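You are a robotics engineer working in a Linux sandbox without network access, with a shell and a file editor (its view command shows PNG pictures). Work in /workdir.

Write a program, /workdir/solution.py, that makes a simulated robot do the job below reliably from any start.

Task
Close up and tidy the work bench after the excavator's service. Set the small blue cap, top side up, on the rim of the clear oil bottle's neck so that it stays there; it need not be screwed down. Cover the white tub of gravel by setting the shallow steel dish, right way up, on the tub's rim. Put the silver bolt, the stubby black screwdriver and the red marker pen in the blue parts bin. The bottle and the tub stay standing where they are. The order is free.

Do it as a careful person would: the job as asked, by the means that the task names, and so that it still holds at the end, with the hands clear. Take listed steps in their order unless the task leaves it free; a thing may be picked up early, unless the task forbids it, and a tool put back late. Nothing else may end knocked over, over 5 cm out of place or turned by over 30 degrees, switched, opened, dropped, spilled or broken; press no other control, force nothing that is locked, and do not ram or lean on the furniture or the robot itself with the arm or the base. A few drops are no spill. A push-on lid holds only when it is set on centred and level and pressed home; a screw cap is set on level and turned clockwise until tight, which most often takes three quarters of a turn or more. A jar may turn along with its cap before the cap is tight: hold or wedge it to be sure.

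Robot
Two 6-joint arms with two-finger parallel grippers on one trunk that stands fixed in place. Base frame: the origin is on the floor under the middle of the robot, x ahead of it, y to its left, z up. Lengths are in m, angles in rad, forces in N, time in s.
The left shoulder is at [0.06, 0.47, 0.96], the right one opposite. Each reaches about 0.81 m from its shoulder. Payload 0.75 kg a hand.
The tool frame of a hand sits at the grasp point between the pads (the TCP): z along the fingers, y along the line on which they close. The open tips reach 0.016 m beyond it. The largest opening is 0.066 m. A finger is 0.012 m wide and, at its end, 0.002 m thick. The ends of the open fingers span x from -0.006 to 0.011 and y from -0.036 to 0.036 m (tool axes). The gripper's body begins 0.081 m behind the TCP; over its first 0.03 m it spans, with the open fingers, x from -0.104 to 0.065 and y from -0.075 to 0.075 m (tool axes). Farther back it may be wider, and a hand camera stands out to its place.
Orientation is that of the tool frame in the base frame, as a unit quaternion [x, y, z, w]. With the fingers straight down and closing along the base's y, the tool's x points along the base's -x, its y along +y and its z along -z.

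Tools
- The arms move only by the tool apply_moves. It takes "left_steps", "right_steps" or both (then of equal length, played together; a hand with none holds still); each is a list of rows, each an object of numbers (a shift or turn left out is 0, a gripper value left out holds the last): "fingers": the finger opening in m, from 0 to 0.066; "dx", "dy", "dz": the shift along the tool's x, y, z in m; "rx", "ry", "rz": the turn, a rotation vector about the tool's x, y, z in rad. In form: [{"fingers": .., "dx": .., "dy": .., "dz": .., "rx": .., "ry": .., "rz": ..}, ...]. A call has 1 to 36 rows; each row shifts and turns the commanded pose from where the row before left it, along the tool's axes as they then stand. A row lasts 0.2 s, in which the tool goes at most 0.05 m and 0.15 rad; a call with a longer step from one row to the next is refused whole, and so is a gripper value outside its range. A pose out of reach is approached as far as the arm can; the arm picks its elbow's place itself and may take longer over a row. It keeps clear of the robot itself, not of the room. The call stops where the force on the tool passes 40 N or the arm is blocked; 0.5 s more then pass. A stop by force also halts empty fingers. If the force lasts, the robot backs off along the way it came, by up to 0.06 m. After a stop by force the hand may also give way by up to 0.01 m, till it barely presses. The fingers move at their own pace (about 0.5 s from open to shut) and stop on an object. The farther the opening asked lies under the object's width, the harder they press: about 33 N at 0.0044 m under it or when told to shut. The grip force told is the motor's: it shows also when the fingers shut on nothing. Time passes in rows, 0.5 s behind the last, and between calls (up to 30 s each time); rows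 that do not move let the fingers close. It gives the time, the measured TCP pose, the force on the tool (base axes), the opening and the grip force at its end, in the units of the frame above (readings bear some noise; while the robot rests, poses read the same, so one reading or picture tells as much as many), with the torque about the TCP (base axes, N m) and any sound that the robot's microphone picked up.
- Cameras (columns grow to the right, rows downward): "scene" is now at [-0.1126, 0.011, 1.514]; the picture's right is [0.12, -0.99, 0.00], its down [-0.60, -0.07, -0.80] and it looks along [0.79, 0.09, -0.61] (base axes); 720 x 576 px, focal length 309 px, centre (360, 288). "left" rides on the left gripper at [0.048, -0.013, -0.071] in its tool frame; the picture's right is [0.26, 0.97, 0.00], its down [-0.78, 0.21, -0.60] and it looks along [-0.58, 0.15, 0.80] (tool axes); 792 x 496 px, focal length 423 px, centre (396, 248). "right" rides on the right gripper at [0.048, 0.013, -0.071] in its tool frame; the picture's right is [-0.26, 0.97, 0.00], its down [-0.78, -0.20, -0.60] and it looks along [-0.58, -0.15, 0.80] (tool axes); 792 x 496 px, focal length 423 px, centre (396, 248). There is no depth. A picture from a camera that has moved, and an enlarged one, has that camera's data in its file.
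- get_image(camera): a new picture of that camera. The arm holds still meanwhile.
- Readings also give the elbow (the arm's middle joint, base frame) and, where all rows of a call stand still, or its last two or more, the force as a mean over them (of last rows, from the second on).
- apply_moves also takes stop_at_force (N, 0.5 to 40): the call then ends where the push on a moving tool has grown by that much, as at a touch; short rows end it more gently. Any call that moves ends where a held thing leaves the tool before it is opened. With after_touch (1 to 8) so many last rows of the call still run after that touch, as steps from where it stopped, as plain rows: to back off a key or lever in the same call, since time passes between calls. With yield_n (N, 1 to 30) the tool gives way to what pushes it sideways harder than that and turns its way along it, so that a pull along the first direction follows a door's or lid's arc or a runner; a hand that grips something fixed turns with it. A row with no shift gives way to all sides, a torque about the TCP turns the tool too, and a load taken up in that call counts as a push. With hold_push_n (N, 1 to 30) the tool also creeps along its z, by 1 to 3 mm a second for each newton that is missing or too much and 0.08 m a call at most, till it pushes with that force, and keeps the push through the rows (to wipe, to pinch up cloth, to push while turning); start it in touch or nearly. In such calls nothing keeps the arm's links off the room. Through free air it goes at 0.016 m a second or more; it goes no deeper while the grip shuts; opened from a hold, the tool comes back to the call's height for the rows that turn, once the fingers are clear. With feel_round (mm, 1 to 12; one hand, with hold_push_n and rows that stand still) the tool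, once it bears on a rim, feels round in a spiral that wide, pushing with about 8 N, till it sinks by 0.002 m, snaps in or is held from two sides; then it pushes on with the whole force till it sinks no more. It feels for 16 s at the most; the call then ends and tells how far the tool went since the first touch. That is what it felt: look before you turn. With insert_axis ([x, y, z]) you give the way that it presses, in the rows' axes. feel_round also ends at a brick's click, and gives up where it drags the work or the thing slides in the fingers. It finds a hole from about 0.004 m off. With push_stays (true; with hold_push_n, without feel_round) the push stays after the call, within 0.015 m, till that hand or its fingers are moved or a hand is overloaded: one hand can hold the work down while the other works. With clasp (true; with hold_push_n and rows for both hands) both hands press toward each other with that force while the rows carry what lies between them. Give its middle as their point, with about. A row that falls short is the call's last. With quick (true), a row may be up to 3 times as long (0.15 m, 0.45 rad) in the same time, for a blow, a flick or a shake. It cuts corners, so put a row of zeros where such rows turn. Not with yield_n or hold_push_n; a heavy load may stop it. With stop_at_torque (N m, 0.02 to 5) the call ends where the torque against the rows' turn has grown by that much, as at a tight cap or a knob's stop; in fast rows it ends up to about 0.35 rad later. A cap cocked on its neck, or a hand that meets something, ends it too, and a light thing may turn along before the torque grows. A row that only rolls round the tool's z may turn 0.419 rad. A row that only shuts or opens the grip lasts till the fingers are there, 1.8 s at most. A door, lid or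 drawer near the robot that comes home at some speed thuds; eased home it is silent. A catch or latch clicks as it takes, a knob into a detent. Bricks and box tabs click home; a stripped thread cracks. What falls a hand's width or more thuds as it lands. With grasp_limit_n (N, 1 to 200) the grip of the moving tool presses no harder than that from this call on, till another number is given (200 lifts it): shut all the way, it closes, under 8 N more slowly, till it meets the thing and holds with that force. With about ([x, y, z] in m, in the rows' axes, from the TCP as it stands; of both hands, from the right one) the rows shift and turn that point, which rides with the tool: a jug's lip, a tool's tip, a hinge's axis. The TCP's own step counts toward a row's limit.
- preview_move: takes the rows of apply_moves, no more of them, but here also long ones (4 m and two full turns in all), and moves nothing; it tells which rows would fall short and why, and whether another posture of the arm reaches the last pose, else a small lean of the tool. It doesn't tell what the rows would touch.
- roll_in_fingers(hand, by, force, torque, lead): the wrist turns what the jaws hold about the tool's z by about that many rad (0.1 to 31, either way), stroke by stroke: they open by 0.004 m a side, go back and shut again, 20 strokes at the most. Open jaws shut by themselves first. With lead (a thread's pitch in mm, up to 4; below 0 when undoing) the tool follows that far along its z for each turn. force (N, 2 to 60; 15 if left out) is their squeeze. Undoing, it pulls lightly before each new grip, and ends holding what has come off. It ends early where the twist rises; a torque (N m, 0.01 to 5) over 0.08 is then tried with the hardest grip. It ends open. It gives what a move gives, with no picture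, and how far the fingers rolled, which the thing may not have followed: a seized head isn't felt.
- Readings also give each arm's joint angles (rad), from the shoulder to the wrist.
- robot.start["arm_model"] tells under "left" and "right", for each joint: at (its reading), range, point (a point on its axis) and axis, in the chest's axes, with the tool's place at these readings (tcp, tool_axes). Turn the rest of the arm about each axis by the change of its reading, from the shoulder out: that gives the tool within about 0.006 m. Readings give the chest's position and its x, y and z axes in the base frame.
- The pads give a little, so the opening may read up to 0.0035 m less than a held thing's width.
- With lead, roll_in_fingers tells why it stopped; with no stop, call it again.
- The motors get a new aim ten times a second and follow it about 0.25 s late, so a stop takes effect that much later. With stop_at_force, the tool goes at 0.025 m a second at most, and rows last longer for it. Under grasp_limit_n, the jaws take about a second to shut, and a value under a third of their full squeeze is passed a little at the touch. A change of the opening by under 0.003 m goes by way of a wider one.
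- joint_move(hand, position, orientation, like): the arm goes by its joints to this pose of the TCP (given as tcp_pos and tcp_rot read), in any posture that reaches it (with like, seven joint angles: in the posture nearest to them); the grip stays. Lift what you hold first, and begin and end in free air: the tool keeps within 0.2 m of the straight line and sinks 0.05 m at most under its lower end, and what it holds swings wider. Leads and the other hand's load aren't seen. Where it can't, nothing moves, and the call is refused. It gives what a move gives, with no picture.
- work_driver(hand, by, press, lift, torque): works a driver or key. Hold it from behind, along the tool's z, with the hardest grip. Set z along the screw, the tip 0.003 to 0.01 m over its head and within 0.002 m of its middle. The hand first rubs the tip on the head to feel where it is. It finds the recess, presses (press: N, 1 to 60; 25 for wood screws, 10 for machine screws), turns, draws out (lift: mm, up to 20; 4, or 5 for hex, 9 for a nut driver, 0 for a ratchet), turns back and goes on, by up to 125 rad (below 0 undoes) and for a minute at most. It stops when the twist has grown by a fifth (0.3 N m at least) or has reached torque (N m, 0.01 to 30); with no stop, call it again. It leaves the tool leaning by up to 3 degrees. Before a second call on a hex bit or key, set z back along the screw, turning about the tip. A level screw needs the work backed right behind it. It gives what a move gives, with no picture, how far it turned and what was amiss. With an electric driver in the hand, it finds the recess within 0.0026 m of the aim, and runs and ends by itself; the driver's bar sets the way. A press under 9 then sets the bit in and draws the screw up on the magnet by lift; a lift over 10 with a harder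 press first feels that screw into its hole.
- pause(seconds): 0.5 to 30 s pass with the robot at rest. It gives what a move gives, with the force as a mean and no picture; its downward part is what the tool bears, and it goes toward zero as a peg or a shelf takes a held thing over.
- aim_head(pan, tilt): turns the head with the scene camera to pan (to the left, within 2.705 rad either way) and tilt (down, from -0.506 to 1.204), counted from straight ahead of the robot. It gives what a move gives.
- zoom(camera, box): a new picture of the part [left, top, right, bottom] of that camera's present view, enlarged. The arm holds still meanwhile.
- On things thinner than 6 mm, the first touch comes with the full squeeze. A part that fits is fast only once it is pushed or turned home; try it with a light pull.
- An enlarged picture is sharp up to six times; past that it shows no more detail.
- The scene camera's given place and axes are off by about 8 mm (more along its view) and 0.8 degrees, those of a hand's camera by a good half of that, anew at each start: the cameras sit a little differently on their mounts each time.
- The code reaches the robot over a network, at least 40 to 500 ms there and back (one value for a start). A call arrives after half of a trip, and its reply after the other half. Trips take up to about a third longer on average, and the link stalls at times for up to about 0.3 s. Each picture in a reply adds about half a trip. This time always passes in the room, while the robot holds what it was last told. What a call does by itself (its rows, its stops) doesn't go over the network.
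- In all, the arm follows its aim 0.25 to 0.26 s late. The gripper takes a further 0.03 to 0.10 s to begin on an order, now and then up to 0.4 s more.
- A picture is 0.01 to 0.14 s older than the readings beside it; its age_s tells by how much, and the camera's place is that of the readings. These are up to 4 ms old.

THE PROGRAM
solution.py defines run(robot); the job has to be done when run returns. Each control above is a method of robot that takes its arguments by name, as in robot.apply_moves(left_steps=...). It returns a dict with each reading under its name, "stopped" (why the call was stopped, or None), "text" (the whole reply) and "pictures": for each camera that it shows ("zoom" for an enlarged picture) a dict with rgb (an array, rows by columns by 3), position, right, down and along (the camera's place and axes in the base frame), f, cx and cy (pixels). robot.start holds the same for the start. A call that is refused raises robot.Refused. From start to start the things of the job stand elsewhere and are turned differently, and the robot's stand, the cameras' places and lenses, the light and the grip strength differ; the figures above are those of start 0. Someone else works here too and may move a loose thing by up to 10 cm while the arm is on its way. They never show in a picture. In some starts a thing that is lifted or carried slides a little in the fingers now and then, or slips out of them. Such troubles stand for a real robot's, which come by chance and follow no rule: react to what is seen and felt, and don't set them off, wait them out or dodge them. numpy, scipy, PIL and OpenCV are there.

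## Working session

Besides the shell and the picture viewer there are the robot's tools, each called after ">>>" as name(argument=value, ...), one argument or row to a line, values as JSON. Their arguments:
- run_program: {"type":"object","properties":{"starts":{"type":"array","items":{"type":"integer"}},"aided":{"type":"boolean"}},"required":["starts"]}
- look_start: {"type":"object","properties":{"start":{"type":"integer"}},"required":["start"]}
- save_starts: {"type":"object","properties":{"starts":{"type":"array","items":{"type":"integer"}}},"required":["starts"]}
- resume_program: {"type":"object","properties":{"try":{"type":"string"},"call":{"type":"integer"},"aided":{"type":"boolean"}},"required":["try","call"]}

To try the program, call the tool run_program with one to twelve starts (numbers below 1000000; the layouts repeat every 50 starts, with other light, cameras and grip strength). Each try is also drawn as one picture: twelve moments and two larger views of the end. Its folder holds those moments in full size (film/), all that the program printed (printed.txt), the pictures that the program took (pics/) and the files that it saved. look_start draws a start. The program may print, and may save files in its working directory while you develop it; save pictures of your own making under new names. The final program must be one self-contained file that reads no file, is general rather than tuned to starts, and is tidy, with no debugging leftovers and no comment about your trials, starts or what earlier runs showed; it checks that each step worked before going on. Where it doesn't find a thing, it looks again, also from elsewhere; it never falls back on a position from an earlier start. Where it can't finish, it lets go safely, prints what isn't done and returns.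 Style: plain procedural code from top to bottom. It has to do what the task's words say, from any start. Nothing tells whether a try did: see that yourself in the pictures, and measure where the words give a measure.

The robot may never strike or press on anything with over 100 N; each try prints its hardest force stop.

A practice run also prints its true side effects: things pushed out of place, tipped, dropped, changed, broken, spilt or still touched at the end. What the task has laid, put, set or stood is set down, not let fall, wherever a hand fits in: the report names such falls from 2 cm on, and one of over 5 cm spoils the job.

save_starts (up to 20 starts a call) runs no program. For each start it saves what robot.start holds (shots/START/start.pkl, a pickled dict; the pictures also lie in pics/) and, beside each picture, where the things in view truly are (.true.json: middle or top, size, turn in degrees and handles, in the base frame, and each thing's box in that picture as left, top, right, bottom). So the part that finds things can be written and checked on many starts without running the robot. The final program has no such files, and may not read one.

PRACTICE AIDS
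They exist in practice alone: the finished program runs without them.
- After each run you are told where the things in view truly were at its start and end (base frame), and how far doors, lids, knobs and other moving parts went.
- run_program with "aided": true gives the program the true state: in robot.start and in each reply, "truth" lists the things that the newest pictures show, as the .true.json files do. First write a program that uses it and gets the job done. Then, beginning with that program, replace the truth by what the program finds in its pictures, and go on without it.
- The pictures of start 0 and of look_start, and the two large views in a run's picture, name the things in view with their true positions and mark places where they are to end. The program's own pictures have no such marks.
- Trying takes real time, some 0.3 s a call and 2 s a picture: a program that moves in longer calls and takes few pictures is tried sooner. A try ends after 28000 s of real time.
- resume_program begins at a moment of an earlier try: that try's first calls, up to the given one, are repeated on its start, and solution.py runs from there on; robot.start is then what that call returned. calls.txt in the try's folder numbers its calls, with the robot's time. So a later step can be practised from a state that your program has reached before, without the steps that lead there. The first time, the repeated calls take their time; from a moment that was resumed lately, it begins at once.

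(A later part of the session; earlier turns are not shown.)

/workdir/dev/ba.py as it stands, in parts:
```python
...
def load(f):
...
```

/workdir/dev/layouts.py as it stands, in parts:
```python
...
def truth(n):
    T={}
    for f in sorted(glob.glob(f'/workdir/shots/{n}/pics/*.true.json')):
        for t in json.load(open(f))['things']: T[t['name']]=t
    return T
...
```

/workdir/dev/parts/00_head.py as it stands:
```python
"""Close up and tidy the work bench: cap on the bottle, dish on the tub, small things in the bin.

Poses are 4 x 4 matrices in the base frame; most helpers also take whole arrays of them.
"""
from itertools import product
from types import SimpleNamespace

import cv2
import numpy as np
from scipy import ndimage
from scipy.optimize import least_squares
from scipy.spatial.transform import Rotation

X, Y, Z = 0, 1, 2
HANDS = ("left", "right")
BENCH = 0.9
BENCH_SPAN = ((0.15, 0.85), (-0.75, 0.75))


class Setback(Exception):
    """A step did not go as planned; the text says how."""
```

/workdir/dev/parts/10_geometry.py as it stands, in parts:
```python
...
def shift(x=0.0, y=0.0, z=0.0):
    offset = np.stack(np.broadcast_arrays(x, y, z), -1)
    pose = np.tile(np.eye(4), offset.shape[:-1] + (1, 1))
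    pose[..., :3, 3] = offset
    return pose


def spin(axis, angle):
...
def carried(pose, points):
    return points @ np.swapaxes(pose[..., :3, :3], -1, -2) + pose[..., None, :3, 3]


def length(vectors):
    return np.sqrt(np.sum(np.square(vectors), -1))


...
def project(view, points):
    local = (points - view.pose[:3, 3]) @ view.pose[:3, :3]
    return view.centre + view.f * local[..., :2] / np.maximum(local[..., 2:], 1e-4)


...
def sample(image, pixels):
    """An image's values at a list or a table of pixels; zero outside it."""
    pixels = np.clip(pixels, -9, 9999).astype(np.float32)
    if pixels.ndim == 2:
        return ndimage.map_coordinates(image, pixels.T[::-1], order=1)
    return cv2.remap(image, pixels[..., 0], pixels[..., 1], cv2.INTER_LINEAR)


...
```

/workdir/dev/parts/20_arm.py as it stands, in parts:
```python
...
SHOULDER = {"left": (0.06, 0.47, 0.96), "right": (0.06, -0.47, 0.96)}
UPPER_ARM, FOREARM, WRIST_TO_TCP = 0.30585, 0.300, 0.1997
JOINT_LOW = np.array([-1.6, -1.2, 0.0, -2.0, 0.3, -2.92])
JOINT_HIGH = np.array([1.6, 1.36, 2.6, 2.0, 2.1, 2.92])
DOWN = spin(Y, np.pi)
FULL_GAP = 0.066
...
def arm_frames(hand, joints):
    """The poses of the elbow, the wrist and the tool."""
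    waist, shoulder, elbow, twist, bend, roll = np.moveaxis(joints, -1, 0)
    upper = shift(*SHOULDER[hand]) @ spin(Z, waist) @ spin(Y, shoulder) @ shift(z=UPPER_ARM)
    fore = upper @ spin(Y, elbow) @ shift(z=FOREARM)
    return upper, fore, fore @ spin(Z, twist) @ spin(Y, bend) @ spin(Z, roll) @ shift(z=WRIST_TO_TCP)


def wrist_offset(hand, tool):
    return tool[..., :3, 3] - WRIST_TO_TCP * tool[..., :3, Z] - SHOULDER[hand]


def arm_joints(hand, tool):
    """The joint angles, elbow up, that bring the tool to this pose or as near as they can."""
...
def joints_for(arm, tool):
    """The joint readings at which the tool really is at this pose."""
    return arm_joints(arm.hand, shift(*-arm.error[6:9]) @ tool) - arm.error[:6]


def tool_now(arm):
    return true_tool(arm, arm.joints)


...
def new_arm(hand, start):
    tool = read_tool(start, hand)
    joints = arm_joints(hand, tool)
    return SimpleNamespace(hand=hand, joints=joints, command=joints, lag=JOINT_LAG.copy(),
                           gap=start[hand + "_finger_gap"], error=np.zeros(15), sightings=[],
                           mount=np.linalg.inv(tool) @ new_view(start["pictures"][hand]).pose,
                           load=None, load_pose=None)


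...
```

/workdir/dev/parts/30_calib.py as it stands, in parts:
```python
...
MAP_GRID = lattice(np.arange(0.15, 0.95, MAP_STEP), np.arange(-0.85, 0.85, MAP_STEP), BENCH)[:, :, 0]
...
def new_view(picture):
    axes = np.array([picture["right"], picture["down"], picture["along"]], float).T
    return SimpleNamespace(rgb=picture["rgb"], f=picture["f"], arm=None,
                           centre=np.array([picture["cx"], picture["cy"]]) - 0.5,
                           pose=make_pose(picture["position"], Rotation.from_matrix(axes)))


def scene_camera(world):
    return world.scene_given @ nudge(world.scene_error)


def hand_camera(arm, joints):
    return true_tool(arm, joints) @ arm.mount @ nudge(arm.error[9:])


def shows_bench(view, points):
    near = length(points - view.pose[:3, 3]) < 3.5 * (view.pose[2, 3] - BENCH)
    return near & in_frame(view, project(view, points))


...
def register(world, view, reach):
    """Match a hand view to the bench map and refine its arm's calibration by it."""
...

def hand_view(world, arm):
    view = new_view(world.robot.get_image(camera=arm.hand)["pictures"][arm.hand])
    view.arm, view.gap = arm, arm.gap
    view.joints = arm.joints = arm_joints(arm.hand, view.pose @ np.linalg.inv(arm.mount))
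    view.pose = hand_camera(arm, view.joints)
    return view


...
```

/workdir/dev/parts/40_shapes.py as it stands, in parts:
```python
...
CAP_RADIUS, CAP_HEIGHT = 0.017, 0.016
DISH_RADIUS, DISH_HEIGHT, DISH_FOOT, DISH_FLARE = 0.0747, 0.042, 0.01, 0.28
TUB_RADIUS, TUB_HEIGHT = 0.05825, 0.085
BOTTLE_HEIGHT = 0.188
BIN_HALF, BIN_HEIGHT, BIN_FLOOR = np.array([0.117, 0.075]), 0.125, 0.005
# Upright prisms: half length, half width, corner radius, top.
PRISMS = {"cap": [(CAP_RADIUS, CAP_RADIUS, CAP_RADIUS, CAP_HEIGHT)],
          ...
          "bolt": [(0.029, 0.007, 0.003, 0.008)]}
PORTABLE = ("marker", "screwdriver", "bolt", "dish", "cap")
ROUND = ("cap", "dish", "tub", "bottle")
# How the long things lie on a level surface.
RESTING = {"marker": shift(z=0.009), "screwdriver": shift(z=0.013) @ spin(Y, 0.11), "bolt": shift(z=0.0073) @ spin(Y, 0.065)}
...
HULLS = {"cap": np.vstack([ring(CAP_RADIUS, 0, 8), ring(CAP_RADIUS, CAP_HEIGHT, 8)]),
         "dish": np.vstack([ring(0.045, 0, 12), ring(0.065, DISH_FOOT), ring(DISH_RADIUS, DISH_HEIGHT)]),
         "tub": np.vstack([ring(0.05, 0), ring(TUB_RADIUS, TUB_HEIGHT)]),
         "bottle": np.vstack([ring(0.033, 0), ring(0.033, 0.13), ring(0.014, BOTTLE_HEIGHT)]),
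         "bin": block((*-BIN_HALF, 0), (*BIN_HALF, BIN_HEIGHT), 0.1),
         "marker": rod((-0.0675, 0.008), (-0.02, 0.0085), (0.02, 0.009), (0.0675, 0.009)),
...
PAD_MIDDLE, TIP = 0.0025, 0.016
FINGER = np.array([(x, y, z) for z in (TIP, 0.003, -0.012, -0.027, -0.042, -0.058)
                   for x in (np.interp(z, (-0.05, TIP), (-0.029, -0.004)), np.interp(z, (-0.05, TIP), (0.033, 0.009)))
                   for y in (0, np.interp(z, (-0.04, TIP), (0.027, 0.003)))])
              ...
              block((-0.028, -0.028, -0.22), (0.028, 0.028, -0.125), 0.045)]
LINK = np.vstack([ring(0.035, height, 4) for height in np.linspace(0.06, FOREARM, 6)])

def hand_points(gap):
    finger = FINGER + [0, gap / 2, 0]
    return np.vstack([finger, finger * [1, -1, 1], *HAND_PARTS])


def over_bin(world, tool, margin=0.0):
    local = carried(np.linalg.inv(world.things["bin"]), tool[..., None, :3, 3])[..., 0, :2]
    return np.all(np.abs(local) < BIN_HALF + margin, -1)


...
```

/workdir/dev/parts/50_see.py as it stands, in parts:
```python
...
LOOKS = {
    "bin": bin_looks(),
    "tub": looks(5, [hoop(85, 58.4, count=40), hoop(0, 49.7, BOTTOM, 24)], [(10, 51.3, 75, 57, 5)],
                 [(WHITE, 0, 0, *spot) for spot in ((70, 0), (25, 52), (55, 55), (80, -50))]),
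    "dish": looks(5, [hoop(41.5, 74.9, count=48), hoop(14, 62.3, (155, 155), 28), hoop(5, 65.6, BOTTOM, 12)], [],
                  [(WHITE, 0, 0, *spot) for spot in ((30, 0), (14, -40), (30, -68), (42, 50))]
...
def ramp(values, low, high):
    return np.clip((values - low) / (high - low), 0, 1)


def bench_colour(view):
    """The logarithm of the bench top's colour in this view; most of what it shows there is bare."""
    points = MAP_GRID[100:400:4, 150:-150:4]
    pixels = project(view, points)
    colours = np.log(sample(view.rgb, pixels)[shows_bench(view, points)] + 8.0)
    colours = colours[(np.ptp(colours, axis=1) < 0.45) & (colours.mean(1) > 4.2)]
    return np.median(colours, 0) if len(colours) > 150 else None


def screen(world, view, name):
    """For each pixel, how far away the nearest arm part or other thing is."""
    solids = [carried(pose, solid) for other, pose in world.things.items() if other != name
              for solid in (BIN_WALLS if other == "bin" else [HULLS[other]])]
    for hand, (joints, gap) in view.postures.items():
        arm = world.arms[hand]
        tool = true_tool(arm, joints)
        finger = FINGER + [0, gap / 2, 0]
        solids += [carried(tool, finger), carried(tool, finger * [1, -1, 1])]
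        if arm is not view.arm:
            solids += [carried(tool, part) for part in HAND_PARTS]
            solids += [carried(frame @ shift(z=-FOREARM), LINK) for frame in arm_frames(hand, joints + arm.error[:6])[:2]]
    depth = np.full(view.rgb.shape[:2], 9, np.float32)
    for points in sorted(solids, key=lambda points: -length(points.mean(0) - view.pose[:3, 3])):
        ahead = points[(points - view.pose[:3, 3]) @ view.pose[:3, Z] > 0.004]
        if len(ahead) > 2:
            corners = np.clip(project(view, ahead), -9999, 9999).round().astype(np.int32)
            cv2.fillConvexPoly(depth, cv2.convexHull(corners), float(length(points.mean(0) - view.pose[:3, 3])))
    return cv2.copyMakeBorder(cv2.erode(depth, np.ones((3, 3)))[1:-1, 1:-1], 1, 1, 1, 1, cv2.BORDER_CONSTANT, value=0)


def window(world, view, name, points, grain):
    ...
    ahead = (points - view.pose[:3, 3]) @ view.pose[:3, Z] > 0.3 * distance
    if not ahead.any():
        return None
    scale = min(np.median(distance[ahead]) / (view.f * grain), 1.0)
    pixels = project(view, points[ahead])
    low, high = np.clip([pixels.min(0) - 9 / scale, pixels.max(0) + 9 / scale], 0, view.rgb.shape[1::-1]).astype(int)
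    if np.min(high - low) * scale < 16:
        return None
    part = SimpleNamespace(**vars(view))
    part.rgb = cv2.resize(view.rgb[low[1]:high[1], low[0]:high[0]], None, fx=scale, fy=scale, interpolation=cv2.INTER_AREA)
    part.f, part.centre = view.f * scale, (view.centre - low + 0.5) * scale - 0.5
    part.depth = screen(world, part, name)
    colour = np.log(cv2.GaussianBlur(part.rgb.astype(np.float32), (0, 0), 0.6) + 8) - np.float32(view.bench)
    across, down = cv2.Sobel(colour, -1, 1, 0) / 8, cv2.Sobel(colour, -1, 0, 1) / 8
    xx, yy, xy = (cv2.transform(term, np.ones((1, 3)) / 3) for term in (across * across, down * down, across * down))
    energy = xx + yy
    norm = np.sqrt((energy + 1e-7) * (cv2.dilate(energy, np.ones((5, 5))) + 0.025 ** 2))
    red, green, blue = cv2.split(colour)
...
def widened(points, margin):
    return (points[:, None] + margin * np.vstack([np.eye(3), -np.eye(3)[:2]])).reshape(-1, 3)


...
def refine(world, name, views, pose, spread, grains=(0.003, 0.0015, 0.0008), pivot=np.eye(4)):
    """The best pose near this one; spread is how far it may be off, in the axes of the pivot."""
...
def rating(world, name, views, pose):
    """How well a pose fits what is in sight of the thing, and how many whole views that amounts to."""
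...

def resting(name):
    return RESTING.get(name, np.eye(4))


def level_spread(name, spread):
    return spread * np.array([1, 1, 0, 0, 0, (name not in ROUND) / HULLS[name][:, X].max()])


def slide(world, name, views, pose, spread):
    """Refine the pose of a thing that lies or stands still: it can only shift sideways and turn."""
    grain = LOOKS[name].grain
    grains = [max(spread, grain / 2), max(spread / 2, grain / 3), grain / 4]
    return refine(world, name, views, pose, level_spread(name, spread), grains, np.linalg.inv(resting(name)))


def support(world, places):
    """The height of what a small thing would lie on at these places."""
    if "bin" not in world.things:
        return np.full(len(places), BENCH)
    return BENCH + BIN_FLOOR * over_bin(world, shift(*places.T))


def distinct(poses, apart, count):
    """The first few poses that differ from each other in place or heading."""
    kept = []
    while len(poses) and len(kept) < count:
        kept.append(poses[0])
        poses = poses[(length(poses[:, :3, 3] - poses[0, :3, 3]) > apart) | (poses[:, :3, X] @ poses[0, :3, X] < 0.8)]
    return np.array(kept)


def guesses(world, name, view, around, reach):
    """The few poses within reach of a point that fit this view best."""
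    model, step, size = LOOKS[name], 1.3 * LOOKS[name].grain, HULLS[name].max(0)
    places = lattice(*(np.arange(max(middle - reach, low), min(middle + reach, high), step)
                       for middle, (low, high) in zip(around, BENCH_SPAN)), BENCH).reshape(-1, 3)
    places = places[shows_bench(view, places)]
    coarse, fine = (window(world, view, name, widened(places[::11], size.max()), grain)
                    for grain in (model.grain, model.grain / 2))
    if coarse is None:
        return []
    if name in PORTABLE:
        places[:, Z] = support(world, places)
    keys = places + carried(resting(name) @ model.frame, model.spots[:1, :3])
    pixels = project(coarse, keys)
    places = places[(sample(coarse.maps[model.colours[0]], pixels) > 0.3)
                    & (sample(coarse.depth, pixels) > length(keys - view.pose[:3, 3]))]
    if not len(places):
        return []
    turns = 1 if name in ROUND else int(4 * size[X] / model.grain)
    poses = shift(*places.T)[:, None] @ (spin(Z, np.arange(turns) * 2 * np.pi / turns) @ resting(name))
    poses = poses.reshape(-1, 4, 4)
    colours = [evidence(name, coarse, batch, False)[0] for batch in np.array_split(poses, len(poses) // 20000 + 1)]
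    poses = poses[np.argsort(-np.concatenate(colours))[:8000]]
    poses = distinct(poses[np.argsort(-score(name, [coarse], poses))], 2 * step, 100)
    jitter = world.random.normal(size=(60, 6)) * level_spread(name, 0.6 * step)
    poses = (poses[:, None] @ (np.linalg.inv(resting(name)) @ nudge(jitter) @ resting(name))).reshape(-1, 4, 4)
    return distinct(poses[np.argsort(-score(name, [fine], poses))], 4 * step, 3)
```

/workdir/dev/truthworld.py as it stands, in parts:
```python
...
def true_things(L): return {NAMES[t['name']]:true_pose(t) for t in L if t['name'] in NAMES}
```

```bash
cd /workdir/dev; python - <<'E'
import re
def sub(path,old,new,count=1):
    s=open(path).read(); assert old in s,(path,old[:60]); open(path,'w').write(s.replace(old,new) if count==0 else s.replace(old,new,count))
def between(path,a,b,new):
    s=open(path).read(); i=s.index(a); j=s.index(b,i) if b else len(s); open(path,'w').write(s[:i]+new+s[j:])

# ---- cameras
p='parts/30_calib.py'
between(p,'def hand_view(',None,'''def bench_colour(view, usual=None):
    """The logarithm of the bench top's colour in this view. A camera's tint stays, its exposure varies."""
    points = MAP_GRID[100:400:4, 150:-150:4]
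    colours = np.log(sample(view.rgb, project(view, points))[shows_bench(view, points)] + 8.0)
    if usual is None:
        return np.median(colours[(np.ptp(colours, axis=1) < 0.45) & (colours.mean(1) > 4.2)], 0)
    excess = colours - usual
    excess = excess[(np.ptp(excess, axis=1) < 0.07) & (excess.mean(1) > -0.5)]
    return usual + (np.median(excess) if len(excess) > 100 else 0)


def postures(world):
    return {hand: (arm.joints, arm.gap) for hand, arm in world.arms.items()}


def hand_view(world, arm):
    view = new_view(world.robot.get_image(camera=arm.hand)["pictures"][arm.hand])
    view.joints = arm.joints = arm_joints(arm.hand, view.pose @ np.linalg.inv(arm.mount))
    view.arm, view.postures, view.pose = arm, postures(world), hand_camera(arm, view.joints)
    return view


def scene_view(world, box):
    view = new_view(world.robot.zoom(camera="scene", box=[float(side) for side in box])["pictures"]["zoom"])
    if world.scene_given is None:
        world.scene_given = view.pose
    view.postures, view.pose = postures(world), scene_camera(world)
    return view


def scene_close_up(world, points):
    """The scene camera's picture, enlarged as far as it still shows all these points."""
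    whole = new_view(world.robot.start["pictures"]["scene"])
    whole.pose, size = scene_camera(world), np.array(whole.rgb.shape[1::-1])
    pixels = project(whole, points)
    half = size / 2 * np.clip(np.max(np.ptp(pixels, axis=0) / size), 1 / 6, 1)
    middle = np.clip((pixels.min(0) + pixels.max(0)) / 2, half, size - half)
    return scene_view(world, np.r_[middle - half, middle + half])


def bench_view(world):
    """The whole bench from the scene camera, put together from six enlarged pictures."""
    rows, columns = world.robot.start["pictures"]["scene"]["rgb"].shape[:2]
    width, height = columns / 3, rows / 3
    tiles = [[scene_view(world, (i * width, (j + 0.5) * height, (i + 1) * width, (j + 1.5) * height))
              for i in range(3)] for j in range(2)]
    view = tiles[0][0]
    view.rgb = np.vstack([np.hstack([tile.rgb for tile in row]) for row in tiles])
    return view


''')
sub(p,'f=picture["f"], arm=None,','f=picture["f"], arm=None, bench=None,')

# ---- shapes
p='parts/40_shapes.py'
between(p,'# Upright prisms','PORTABLE','''# Upright prisms: middle along x, half length, half width, corner radius, top.
PRISMS = {"cap": [(0, CAP_RADIUS, CAP_RADIUS, CAP_RADIUS, CAP_HEIGHT)],
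          "dish": [(0, DISH_RADIUS, DISH_RADIUS, DISH_RADIUS, DISH_HEIGHT)],
          "tub": [(0, TUB_RADIUS, TUB_RADIUS, TUB_RADIUS, TUB_HEIGHT)],
          "bottle": [(0, 0.034, 0.034, 0.034, 0.16), (0, 0.017, 0.017, 0.017, BOTTLE_HEIGHT)],
          "bin": [(0, *BIN_HALF, 0.003, BIN_HEIGHT)],
          "marker": [(0, 0.0675, 0.009, 0.003, 0.009)],
          "screwdriver": [(0.02, 0.0275, 0.004, 0.003, 0.003), (-0.0215, 0.0265, 0.018, 0.008, 0.017)],
          "bolt": [(0, 0.029, 0.007, 0.003, 0.008)]}
GOALS = {"marker": "bin", "screwdriver": "bin", "bolt": "bin", "dish": "tub", "cap": "bottle"}
SEAT_HEIGHT = {"tub": TUB_HEIGHT - DISH_FOOT, "bottle": BOTTLE_HEIGHT}
''')
sub(p,'PORTABLE = ("marker", "screwdriver", "bolt", "dish", "cap")\n','')
between(p,'def over_bin(',None,'''def resting(name):
    return RESTING.get(name, np.eye(4))


def over_bin(world, poses):
    local = carried(np.linalg.inv(world.things["bin"]), poses[..., None, :3, 3])[..., 0, :2]
    return np.all(np.abs(local) < BIN_HALF, -1)


def edge_distance(beside, above):
    return np.hypot(np.maximum(beside, 0), np.maximum(above, 0)) + np.minimum(np.maximum(beside, above), 0)


def clearance(world, points, ignore, over):
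    """The least distance of each row of points from the things; below zero inside one of them.

    The bin counts as solid, except for the rows that are over it: for those, all round it is wall."""
    points = np.moveaxis(points, -1, 0).astype(np.float32)
    low, high = points.min(1).T, points.max(1).T
    least = np.full(points.shape[1], 0.05)
    for name, pose in world.things.items():
        hull = carried(pose, HULLS[name])
        near = np.all((low < hull.max(0) + 0.05) & (high > hull.min(0) - 0.05), 1)
        if name in ignore or not near.any():
            continue
        back = np.linalg.inv(pose).astype(np.float32)
        x, y, z = np.tensordot(back[:3, :3], points[..., near], 1) + back[:3, 3, None, None]
        for middle, half_length, half_width, radius, top in np.float32(PRISMS[name]):
            beside = edge_distance(np.abs(x - middle) - half_length + radius, np.abs(y) - half_width + radius) - radius
            if name == "bin":
                inward = np.minimum(half_length - 0.012 - np.abs(x), half_width - 0.005 - np.abs(y))
                beside = np.where(over[:, None], inward - 0.02 * np.maximum(top - z, 0), beside)
            least = np.minimum(least, edge_distance(beside, z - top).min(1))
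    return least


def strains(world, arm, tools, gap, load=None, load_poses=None, ignore=(), room=0.02):
    """How hard each tool pose is in several respects: 0 is at ease, 1 is the limit."""
    joints = joints_for(arm, tools)
    reach = length(wrist_offset(arm.hand, shift(*-arm.error[6:9]) @ tools))
    points = np.concatenate([carried(tools, hand_points(gap)), carried(arm_frames(arm.hand, joints)[1], LINK)], 1)
    ignore, over = (load, *ignore), over_bin(world, tools)
    terms = [(reach - 0.545) / 0.048,
             1 - np.minimum(joints - JOINT_LOW, JOINT_HIGH - joints).min(-1) / 0.15,
             1 - (clearance(world, points, ignore, over) - 0.003) / room,
             1 - (points[:, 2 * len(FINGER):, Z].min(-1) - BENCH - 0.025) / 0.03]
    if load:
        terms.append(1 - clearance(world, carried(tools @ load_poses, HULLS[load]), ignore, over) / (0.6 * room))
    return np.maximum(np.stack(terms, -1), 0)


def cost_of(terms):
    return np.sum(np.minimum(terms, 1) ** 2 + 20 * np.maximum(terms - 1, 0), -1)


''')
sub(p,'for height in np.linspace(0.06, FOREARM, 6)','for height in np.linspace(0.06 - FOREARM, 0, 6)')

# ---- seeing
p='parts/50_see.py'
between(p,'def bench_colour(','def screen(','')
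between(p,'def resting(','def level_spread(','')
sub(p,'carried(frame @ shift(z=-FOREARM), LINK)','carried(frame, LINK)')
sub(p,'if name in PORTABLE:','if name in GOALS:')
sub(p,'''    part = SimpleNamespace(**vars(view))
''','''    if view.bench is None:
        view.bench = bench_colour(view, view.arm.bench if view.arm else world.bench)
    part = SimpleNamespace(**vars(view))
''')
sub('parts/20_arm.py','load=None, load_pose=None)','bench=None, load=None, load_pose=None)')
E
cat > parts/55_track.py <<'E'
# ---------------------------------------------------------------- keeping track of the things
# world.things holds the last known poses; world.lost names the things that are no longer there.

PASS_MARK = {"bin": 0.27, "tub": 0.17, "dish": 0.28, "bottle": 0.15, "cap": 0.4,
             "marker": 0.38, "screwdriver": 0.17, "bolt": 0.2}


def best_of(world, name, views, poses, spread):
    """The best of these poses after refining them, and its rating."""
    ratings = np.array([rating(world, name, views, pose)[0] for pose in poses])
    poses = [slide(world, name, views, pose, spread) for pose, mark in zip(poses, ratings) if mark > ratings.max() - 0.2]
    return max(((pose, rating(world, name, views, pose)[0]) for pose in poses), key=lambda pair: pair[1])


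def settle_on(world, name, pose):
    """Take a thing's new pose; what is in the bin goes with it."""
    if name == "bin" and name in world.things:
        for other in [other for other in GOALS if other in world.things and in_bin(world, other)]:
            world.things[other] = pose @ np.linalg.inv(world.things[name]) @ world.things[other]
    world.things[name] = pose
    world.lost.discard(name)


def search(world, name, views):
    """Look for a thing all over the bench, in one view after the other, and check it against all."""
    for view in views:
        poses = guesses(world, name, view, (0.5, 0.0), 1.0)
        if len(poses):
            pose, mark = best_of(world, name, views, poses, LOOKS[name].grain)
            if mark > PASS_MARK[name]:
                settle_on(world, name, pose)
                return


def track(world, name, views, closely):
    """Check that a thing is still in its place, or else follow it to a place near by."""
    old = world.things[name]
    mark, share = rating(world, name, views, old)
    hidden = share < 0.45
    if not closely and (hidden or mark > PASS_MARK[name] or in_bin(world, name)):
        return
    poses = [old] * (not hidden) + [pose for view in views for pose in guesses(world, name, view, old[:2, 3], 0.125)]
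    pose, mark = best_of(world, name, views, poses, 0.7 * LOOKS[name].grain) if poses else (old, 0)
    if mark > PASS_MARK[name] + 0.2 * (hidden or length(pose[:3, 3] - old[:3, 3]) > 0.01) - 0.05:
        settle_on(world, name, pose)
    elif not hidden:
        world.lost.add(name)


def track_load(world, arm, views):
    """Measure how the held thing lies in the fingers; it may have shifted or swung."""
    name, tool = arm.load, tool_now(arm)
    spread = np.array([0.003, 0.001, 0.002, 0.05 if name == "dish" else 0.015, 0.08, 0.02])
    pivot = np.linalg.inv(arm.load_pose) @ shift(x=PAD_MIDDLE, z=0.008)
    poses = [refine(world, name, views, tool @ arm.load_pose, spread * wider, pivot=pivot) for wider in (0.5, 2)]
    marks = [rating(world, name, views, pose)[0] for pose in poses]
    if max(marks) > 0.5 * PASS_MARK[name]:
        arm.load_pose = np.linalg.inv(tool) @ poses[int(marks[1] > marks[0] + 0.02)]
    world.things[name] = tool @ arm.load_pose


def look(world, arm, name):
    """Picture a thing from the hand and from the head, and bring all that is in sight up to date."""
    hand = hand_view(world, arm)
    register(world, hand, 8)
    if arm.load:
        world.things[arm.load] = tool_now(arm) @ arm.load_pose
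    points = np.vstack([widened(carried(world.things[name], HULLS[name]), 0.11), widened(tool_now(arm)[None, :3, 3], 0.06)])
    views = [scene_close_up(world, points), hand]
    if arm.load:
        track_load(world, arm, views)
    for other in LOOKS:
        if other in world.things and other != arm.load and (other == name or other not in world.lost):
            track(world, other, views, other == name)
    if name in world.lost:
        raise Setback(f"the {name} is not where it was expected")


def in_bin(world, name):
    pose = world.things[name]
    held = any(arm.load == name for arm in world.arms.values())
    return name != "bin" and not held and pose[2, 3] < BENCH + BIN_HEIGHT and over_bin(world, pose)


def seat_of(world, base):
    return shift(*world.things[base][:3, 3]) @ shift(z=SEAT_HEIGHT[base])


def is_done(world, name):
    base = GOALS[name]
    if name in world.lost or base in world.lost:
        return False
    if base == "bin":
        return in_bin(world, name)
    offset = world.things[name][:3, 3] - seat_of(world, base)[:3, 3]
    return length(offset) < (0.006 if name == "cap" else 0.012)


E
cat > parts/60_plan.py <<'E'
# ---------------------------------------------------------------- planning
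# Grips and ways of setting down are each described by a few values in -1..1, which are then
# searched for the least strain.

# Ways to grip: the width between the pads, the free room at each pad, how far the tips go below
# the line of contact, the range of places along the thing, the largest pitch and roll.
GRIPS = {"cap": [SimpleNamespace(width=0.034, room=0.008, depth=0.007, span=(-4, 4), pitch=0.85, roll=0.0)],
         "dish": [SimpleNamespace(width=0.004, room=0.011, depth=0.02, span=(-4, 4), pitch=0.7, roll=0.0)],
         "marker": [SimpleNamespace(width=0.017, room=0.006, depth=0.0075, span=(-0.045, 0.045), pitch=0.8, roll=0.45)],
         "screwdriver": [SimpleNamespace(width=0.035, room=0.005, depth=0.014, span=(-0.034, -0.024), pitch=0.8, roll=0.55)],
         "bolt": [SimpleNamespace(width=0.0095, room=0.005, depth=0.006, span=(-0.008, 0.004), pitch=0.8, roll=0.4),
                  SimpleNamespace(width=0.058, room=0.004, depth=0.0055, span=None, pitch=0.8, roll=0.0)]}
BACK_OFF = 0.028


def open_gap(grip):
    return min(grip.width + 2 * grip.room, FULL_GAP)


def grip_pose(name, grip, values):
    """The tool's pose in the thing's frame, and the strains of that grip, from four values."""
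    low, high = grip.span or (0, 0)
    place = low + (high - low) * (values[:, 0] + 1) / 2
    pitch, roll = values[:, 1] * grip.pitch, values[:, 2] * grip.roll
    if name == "cap":
        contact = spin(Z, place) @ shift(z=0.01)
    elif name == "dish":
        contact = spin(Z, place) @ shift(y=DISH_RADIUS - 0.002, z=DISH_HEIGHT) @ spin(X, -DISH_FLARE)
    else:
        contact = shift(x=place) @ spin(Y, -np.arcsin(resting(name)[0, 2])) @ spin(Z, 0.0 if grip.span else np.pi / 2)
    bite = (grip.depth - (open_gap(grip) / 2 + 0.002) * np.abs(np.sin(roll))) / np.cos(roll)
    beyond = (np.minimum(bite, 0.02 if name == "dish" else 0.01) - 0.006 * np.abs(np.sin(pitch))) / np.cos(pitch)
    pose = (contact @ spin(X, roll) @ spin(Y, pitch) @ DOWN @ spin(Z, np.pi * (values[:, 3] > 0))
            @ shift(x=-PAD_MIDDLE, z=beyond - TIP))
    terms = [np.maximum(1 - (bite - 0.002) / (min(grip.depth, 0.009) - 0.002), 0), 0.5 * np.abs(values[:, 1]),
             np.abs(place) / 0.1 * (name == "marker") + 0.7 * (grip.span is None)]
    return pose, np.stack(terms, -1)


def backed_off(tool, distance=BACK_OFF):
    """The tool pose drawn back as nearly upward as open fingers can go past what lies between them."""
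    upward = np.array([0, 0, 1]) - tool[..., :3, Y] * tool[..., 2:3, Y]
    return shift(*np.moveaxis(upward * distance / length(upward)[..., None], -1, 0)) @ tool


def visit_strains(world, arm, name, grip, tools, held=None, ignore=()):
    """The strains of being at these tool poses with open fingers, and of backing off from there."""
    terms = strains(world, arm, tools, open_gap(grip), None if held is None else name, held, (name, *ignore))
    terms[:, :4] = np.maximum(terms[:, :4], strains(world, arm, backed_off(tools), open_gap(grip), ignore=(name, *ignore)))
    sideways = ramp((tools @ arm.mount)[:, 2, Z], -0.7, 0.2)
    return np.c_[terms, sideways]


def set_down_pose(world, arm, name, grip, held, site, values):
    """The thing's pose when it is let go at a site, and the strains of that, from six values."""
    turned = spin(Z, 1.2 * np.pi * values[:, 0])
    if site in SEAT_HEIGHT:
        pose, terms = seat_of(world, site) @ turned, []
    elif site == "bench":
        area = world.free_area
        places = (area.min_bound + area.max_bound + values[:, 1:3] * (area.max_bound - area.min_bound)) / 2
        pose = shift(*places.T, BENCH) @ turned @ resting(name)
        outside = carried(pose, HULLS[name])[..., :2] @ area.equations[:, :2].T + area.equations[:, 2]
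        terms = [np.maximum(1 + outside.max((1, 2)) / 0.01, 0), 2.0 * over_bin(world, pose)]
    else:
        pose = (world.things["bin"] @ shift(*(values[:, 1:3] * (BIN_HALF - 0.02)).T) @ turned
                @ spin(Y, 0.6 * values[:, 3]) @ spin(X, 0.9 * values[:, 4]))
        lowest = carried(pose, HULLS[name])[..., Z].min(-1)
        tips = carried(pose @ np.linalg.inv(held), hand_points(open_gap(grip)))[..., Z].min(-1)
        pose = shift(z=BENCH + BIN_FLOOR + 0.002 + 0.02 * (values[:, 5] + 1) - np.minimum(lowest, tips)) @ pose
        fall = pose[:, 2, 3] - BENCH - BIN_FLOOR - resting(name)[2, 3]
        terms = [np.maximum(fall, 0) / 0.038] + [ramp(fall, 0.002, 0.019)] * 3
    ignore = [site] if site in SEAT_HEIGHT else []
    return pose, np.column_stack([visit_strains(world, arm, name, grip, pose @ np.linalg.inv(held), held, ignore), *terms])


def optimise(terms_of, values, random, rounds, crowd=100):
    """Differential evolution from these first values; gives the best values, their cost and worst strain."""
    costs = cost_of(terms_of(values))
    best = np.argsort(costs)[:crowd]
    values, costs = values[best], costs[best]
    for _ in range(rounds):
        leader = values[np.argsort(costs)[random.integers(crowd // 5, size=crowd)]]
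        a, b = values[random.integers(crowd, size=(2, crowd))]
        trial = values + random.uniform(0.2, 0.9, (crowd, 1)) * (leader - values + a - b)
        trial = np.where(random.random(values.shape) < 0.85, np.clip(trial, -1, 1), values)
        trial_costs = cost_of(terms_of(trial))
        better = trial_costs < costs
        values[better], costs[better] = trial[better], trial_costs[better]
    best = values[[costs.argmin()]]
    return best, costs.min(), terms_of(best).max()


def plan_legs(world, name, legs):
    """The first leg of the easiest way to move a thing by these legs, each an arm, a grip and a site."""
    def terms_of(values):
        pose, terms = world.things[name], []
        for (arm, grip, site), part in zip(legs, np.split(values, len(legs), 1)):
            tool, grip_terms = grip_pose(name, grip, part[:, :4])
            terms += [grip_terms, visit_strains(world, arm, name, grip, pose @ tool, ignore=bases_under(world, name))]
            pose, end_terms = set_down_pose(world, arm, name, grip, np.linalg.inv(tool), site, part[:, 4:])
            terms.append(end_terms)
        return np.hstack(terms)

    first = world.random.uniform(-1, 1, (1000, 10 * len(legs)))
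    values, cost, worst = optimise(terms_of, first, world.random, 70 * len(legs))
    arm, grip, site = legs[0]
    return SimpleNamespace(name=name, arm=arm, grip=grip, site=site, cost=cost, worst=worst,
                           tool=grip_pose(name, grip, values[:, :4])[0][0], ending=values[:, 4:10], terms=terms_of(values)[0])


def bases_under(world, name):
    return [base for base in SEAT_HEIGHT if base in world.things
            and length(world.things[name][:3, 3] - seat_of(world, base)[:3, 3]) < 0.04]


def plan_move(world, name):
    """A plan that takes a thing to its goal or, if that is too hard, to a better place on the bench."""
    def arms_near(thing):
        return [arm for arm in world.arms.values() if length(world.things[thing][:2, 3] - SHOULDER[arm.hand][:2]) < 0.78]

    last_legs = [(arm, grip, GOALS[name]) for arm in arms_near(GOALS[name]) for grip in GRIPS[name]]
    plans = [plan_legs(world, name, [leg]) for leg in last_legs * 2 if leg[0] in arms_near(name)]
    if not any(plan.worst <= 1 for plan in plans):
        plans = [plan_legs(world, name, [(arm, GRIPS[name][0], "bench"), leg]) for arm in arms_near(name) for leg in last_legs]
    world.tried = plans
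    return min((plan for plan in plans if plan.worst <= 1), key=lambda plan: plan.cost, default=None)


def adapt_ending(world, plan):
    """Plan the setting down anew for how things lie now, keeping near the old plan if that can be."""
    arm, old = plan.arm, plan.ending

    def terms_of(values):
        terms = set_down_pose(world, arm, plan.name, plan.grip, arm.load_pose, plan.site, values)[1]
        return np.c_[terms, np.minimum(np.abs(values - old) / 0.15, 1) * 0.7]

    near = np.clip(old + world.random.normal(0, 0.03, (200, 6)) * (np.arange(200) > 0)[:, None], -1, 1)
    plan.ending, _, worst = optimise(terms_of, near, world.random, 15)
    if worst > 1.1:
        plan.ending, _, worst = optimise(terms_of, world.random.uniform(-1, 1, (1000, 6)), world.random, 60)
    if worst > 1.15:
        return None
    return set_down_pose(world, arm, plan.name, plan.grip, arm.load_pose, plan.site, plan.ending)[0][0]


E
cat > plantest.py <<'E'
exec(open('/workdir/dev/load.py').read())
from layouts import truth
s=pickle.load(open('/workdir/shots/0/start.pkl','rb'))
np.set_printoptions(precision=1)
for n in eval(sys.argv[1]):
    w=SimpleNamespace(things=true_things(truth(n).values()),random=np.random.default_rng(0),arms={h:new_arm(h,s) for h in HANDS},lost=set()); t0=time.time(); line=f'{n:2d}'
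    if len(w.things)<8: print(n,'missing',set(LOOKS)-set(w.things)); 
    w.free_area=ConvexHull(np.vstack([carried(p,HULLS[k])[:,:2] for k,p in w.things.items()]))
    for name in GOALS:
        if name not in w.things: continue
        line+=f' | {name[:4]}'
        for leg in range(3):
            p=plan_move(w,name)
            if p is None:
                q=min(w.tried,key=lambda p:p.cost); line+=f' XXX({q.arm.hand[0]} {q.cost:.0f} t{q.terms.argmax()} {q.worst:.2f})'; break
            e=set_down_pose(w,p.arm,name,p.grip,np.linalg.inv(p.tool),p.site,p.ending)[0][0]
            line+=f' {p.arm.hand[0]}{p.cost:4.1f}'+('>' if p.site=='bench' else '')
            if p.site=='bin':
                line+=f' f{(e[2,3]-BENCH-BIN_FLOOR-resting(name)[2,3])*1000:2.0f}'+('E' if p.grip.span is None else '')
                e=shift(e[0,3],e[1,3],BENCH+BIN_FLOOR)@spin(Z,np.arctan2(e[1,0],e[0,0]))@resting(name)
            w.things[name]=e
            if p.site!='bench': break
    print(line,f'{time.time()-t0:.0f}s',flush=True)
E
sed -i 's/^from scipy.spatial.transform import Rotation/from scipy.spatial import ConvexHull\nfrom scipy.spatial.transform import Rotation/' parts/00_head.py
export OMP_NUM_THREADS=1 OPENBLAS_NUM_THREADS=1; (timeout 560 python plantest.py 'range(0,24,2)' > /tmp/a 2>&1 & timeout 560 python plantest.py 'range(1,24,2)' > /tmp/b 2>&1; wait); sort -n /tmp/a /tmp/b
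```

```text
 0 | mark l 4.1 f27 | scre l 4.8 f28 | bolt l 0.9 f 3E | dish l 1.2 | cap r 0.0 15s
 1 | mark l 2.6 f11 | scre l 3.7 f30 | bolt l 1.2 f 3E | dish r 0.3 | cap r 0.3 17s
 2 | mark XXX(l 11 t26 1.14) | scre l 3.9 f 6 | bolt l 8.8> l 7.0 f35E | dish r 0.8 | cap r 0.0 42s
 3 | mark l 3.9 f28 | scre l 2.1 f 8 | bolt l 1.3 f 6E | dish r 0.5 | cap r 0.1 17s
 4 | mark l 3.0 f12 | scre l 0.8 f 8 | bolt l 0.9 f 7 | dish l 0.8 | cap r 0.0 18s
 5 | mark l 4.3 f34 | scre l 3.6 f12 | bolt l 2.3 f 8E | dish r 1.3 | cap r 0.0 13s
 6 | mark l 3.9 f28 | scre l 0.3 f 3 | bolt l 3.7 f29 | dish l 1.1 | cap r 0.0 15s
 7 | mark l 3.9 f29 | scre l 1.8 f 6 | bolt l 0.9 f 3E | dish r 0.4 | cap r 0.0 15s
 8 | mark l 2.7 f 9 | scre l 1.0 f 4 | bolt l 2.5 f15 | dish l 0.1 | cap r 0.2 15s
 9 | mark l 3.9 f29 | scre l 2.5 f14 | bolt r 0.8> l 3.3 f16E | dish r 0.0 | cap r 0.0 72s
10 | mark l 2.3 f10 | scre l 0.9 f 6 | bolt l 1.3 f 2E | dish r 0.6 | cap r 0.0 15s
11 | mark l 4.3 f32 | scre l 0.4 f 3 | bolt l 4.2 f29 | dish r 1.1 | cap r 0.0 14s
12 | mark l 3.9 f27 | scre l 0.9 f 4 | bolt l 1.0 f 3E | dish r 0.7 | cap r 0.0 16s
13 | mark l 4.3 f29 | scre l 1.6 f10 | bolt l 2.1 f 9E | dish l 0.6 | cap r 0.3 16s
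14 | mark l 3.9 f27 | scre l 0.3 f 4 | bolt l 3.9 f27 | dish l 0.6 | cap r 0.1 15s
15 | mark l 4.2 f29 | scre l 2.3 f12 | bolt l 1.7 f 3E | dish r 0.9 | cap r 0.0 12s
16 | mark l 4.1 f32 | scre l 0.2 f 4 | bolt l 1.7 f 8E | dish l 0.6> r 0.1 | cap r 0.1 20s
17 | mark l 5.0 f38 | scre l 4.0 f26 | bolt l 6.3 f28 | dish r 0.9 | cap r 0.2 12s
18 | mark l 2.2 f 7 | scre l 1.2 f 6 | bolt l 1.5 f10 | dish l 0.0 | cap r 0.0 15s
19 | mark l 3.9 f29 | scre l 1.0 f 6 | bolt XXX(l 13 t5 1.25) | dish l 1.2 | cap r 0.4 35s
20 | mark l 2.3 f 8 | scre l 0.3 f 4 | bolt l 2.8 f12E | dish r 0.6 | cap r 0.0 13s
21 | mark l 4.0 f28 | scre l 3.7 f25 | bolt l 4.4 f26E | dish l 0.6> r 0.0 | cap r 0.0 44s
22 | mark l 3.5 f14 | scre l 0.3 f 4 | bolt l 1.7 f 8E | dish r 0.4 | cap r 1.5 14s
23 | mark l 3.4 f12 | scre l 0.6 f 5 | bolt l 1.4 f10 | dish l 0.2> r 0.1 | cap r 0.3 29s
```

```bash
cd /workdir/dev; python - <<'E'
s=open('parts/60_plan.py').read()
s=s.replace("terms = [np.maximum(fall, 0) / 0.038] + [ramp(fall, 0.002, 0.019)] * 3","terms = [np.sqrt(np.maximum(fall, 0) / 0.038)] * 5 + [ramp(fall, 0.011, 0.019)] * 2")
open('parts/60_plan.py','w').write(s)
E
export OMP_NUM_THREADS=1 OPENBLAS_NUM_THREADS=1; (timeout 560 python plantest.py '[0,1,3,5,6,7,11,12,13]' > /tmp/a 2>&1 & timeout 560 python -m cProfile -o /tmp/prof plantest.py '[14,15,16,17,21]' > /tmp/b 2>&1; wait); sort -n /tmp/a /tmp/b; python -c "
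import pstats; pstats.Stats('/tmp/prof').sort_stats('tottime').print_stats(12)" | tail -17 | cut -c1-130
```

```text
 0 | mark l 3.8 f12 | scre l 3.7 f10 | bolt l 2.0 f 6 | dish l 1.2 | cap r 0.0 15s
 1 | mark l 2.9> l 2.3 f 3 | scre l 1.2 f 3 | bolt l 1.7 f 2E | dish r 0.3 | cap r 0.3 24s
 3 | mark l 2.5 f 7 | scre l 0.9 f 4 | bolt l 1.3 f 2 | dish r 0.5 | cap r 0.1 17s
 5 | mark l 4.9 f14 | scre l 3.7 f11 | bolt l 2.3 f 2E | dish r 1.3 | cap r 0.0 15s
 6 | mark l 2.9 f10 | scre l 0.6 f 2 | bolt l 1.6 f 2E | dish l 1.1 | cap r 0.0 17s
 7 | mark l 2.9 f 8 | scre l 1.0 f 4 | bolt l 1.7 f 3E | dish r 0.4 | cap r 0.0 15s
11 | mark l 3.1 f 8 | scre l 1.1 f 3 | bolt l 3.7 f15 | dish r 1.1 | cap r 0.0 13s
12 | mark l 2.5 f 6 | scre l 0.5 f 3 | bolt l 2.1 f 2E | dish r 0.7 | cap r 0.0 16s
13 | mark l 4.3 f16 | scre l 1.8 f 9 | bolt l 1.8 f 7 | dish l 0.6 | cap r 0.3 19s
14 | mark l 3.8 f11 | scre l 0.7 f 3 | bolt l 2.5 f 8 | dish l 0.6 | cap r 0.1 19s
15 | mark l 5.2 f16 | scre l 2.2 f13 | bolt l 2.3 f 2E | dish r 0.9 | cap r 0.0 17s
16 | mark l 3.1 f 8 | scre l 0.7 f 3 | bolt l 1.8 f 3E | dish l 0.6> r 0.1 | cap r 0.1 27s
17 | mark l 7.5 f27 | scre l 2.9 f 8 | bolt l 8.5 f31 | dish r 0.9 | cap r 0.2 17s
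21 | mark l 5.8 f21 | scre l 2.2 f12 | bolt l 1.7 f 3E | dish l 0.6> r 0.0 | cap r 0.0 57s
   List reduced from 2541 to 12 due to restriction <12>

   ncalls  tottime  percall  cumtime  percall filename:lineno(function)
    31321   23.352    0.001   72.988    0.002 /workdir/dev/parts/40_shapes.py:79(clearance)
   228194   20.144    0.000   20.144    0.000 /workdir/dev/parts/40_shapes.py:75(edge_distance)
   339325   15.944    0.000   17.316    0.000 /workdir/dev/parts/10_geometry.py:37(carried)
  1338913    9.529    0.000    9.529    0.000 {method 'reduce' of 'numpy.ufunc' objects}
    25046    5.819    0.000  119.397    0.005 /workdir/dev/parts/40_shapes.py:102(strains)
   243525    3.679    0.000    8.956    0.000 /workdir/dev/parts/10_geometry.py:10(spin)
   778282    2.911    0.000    2.911    0.000 {method 'reshape' of 'numpy.ndarray' objects}
    25046    2.663    0.000   13.359    0.001 /workdir/dev/parts/20_arm.py:13(arm_frames)
```

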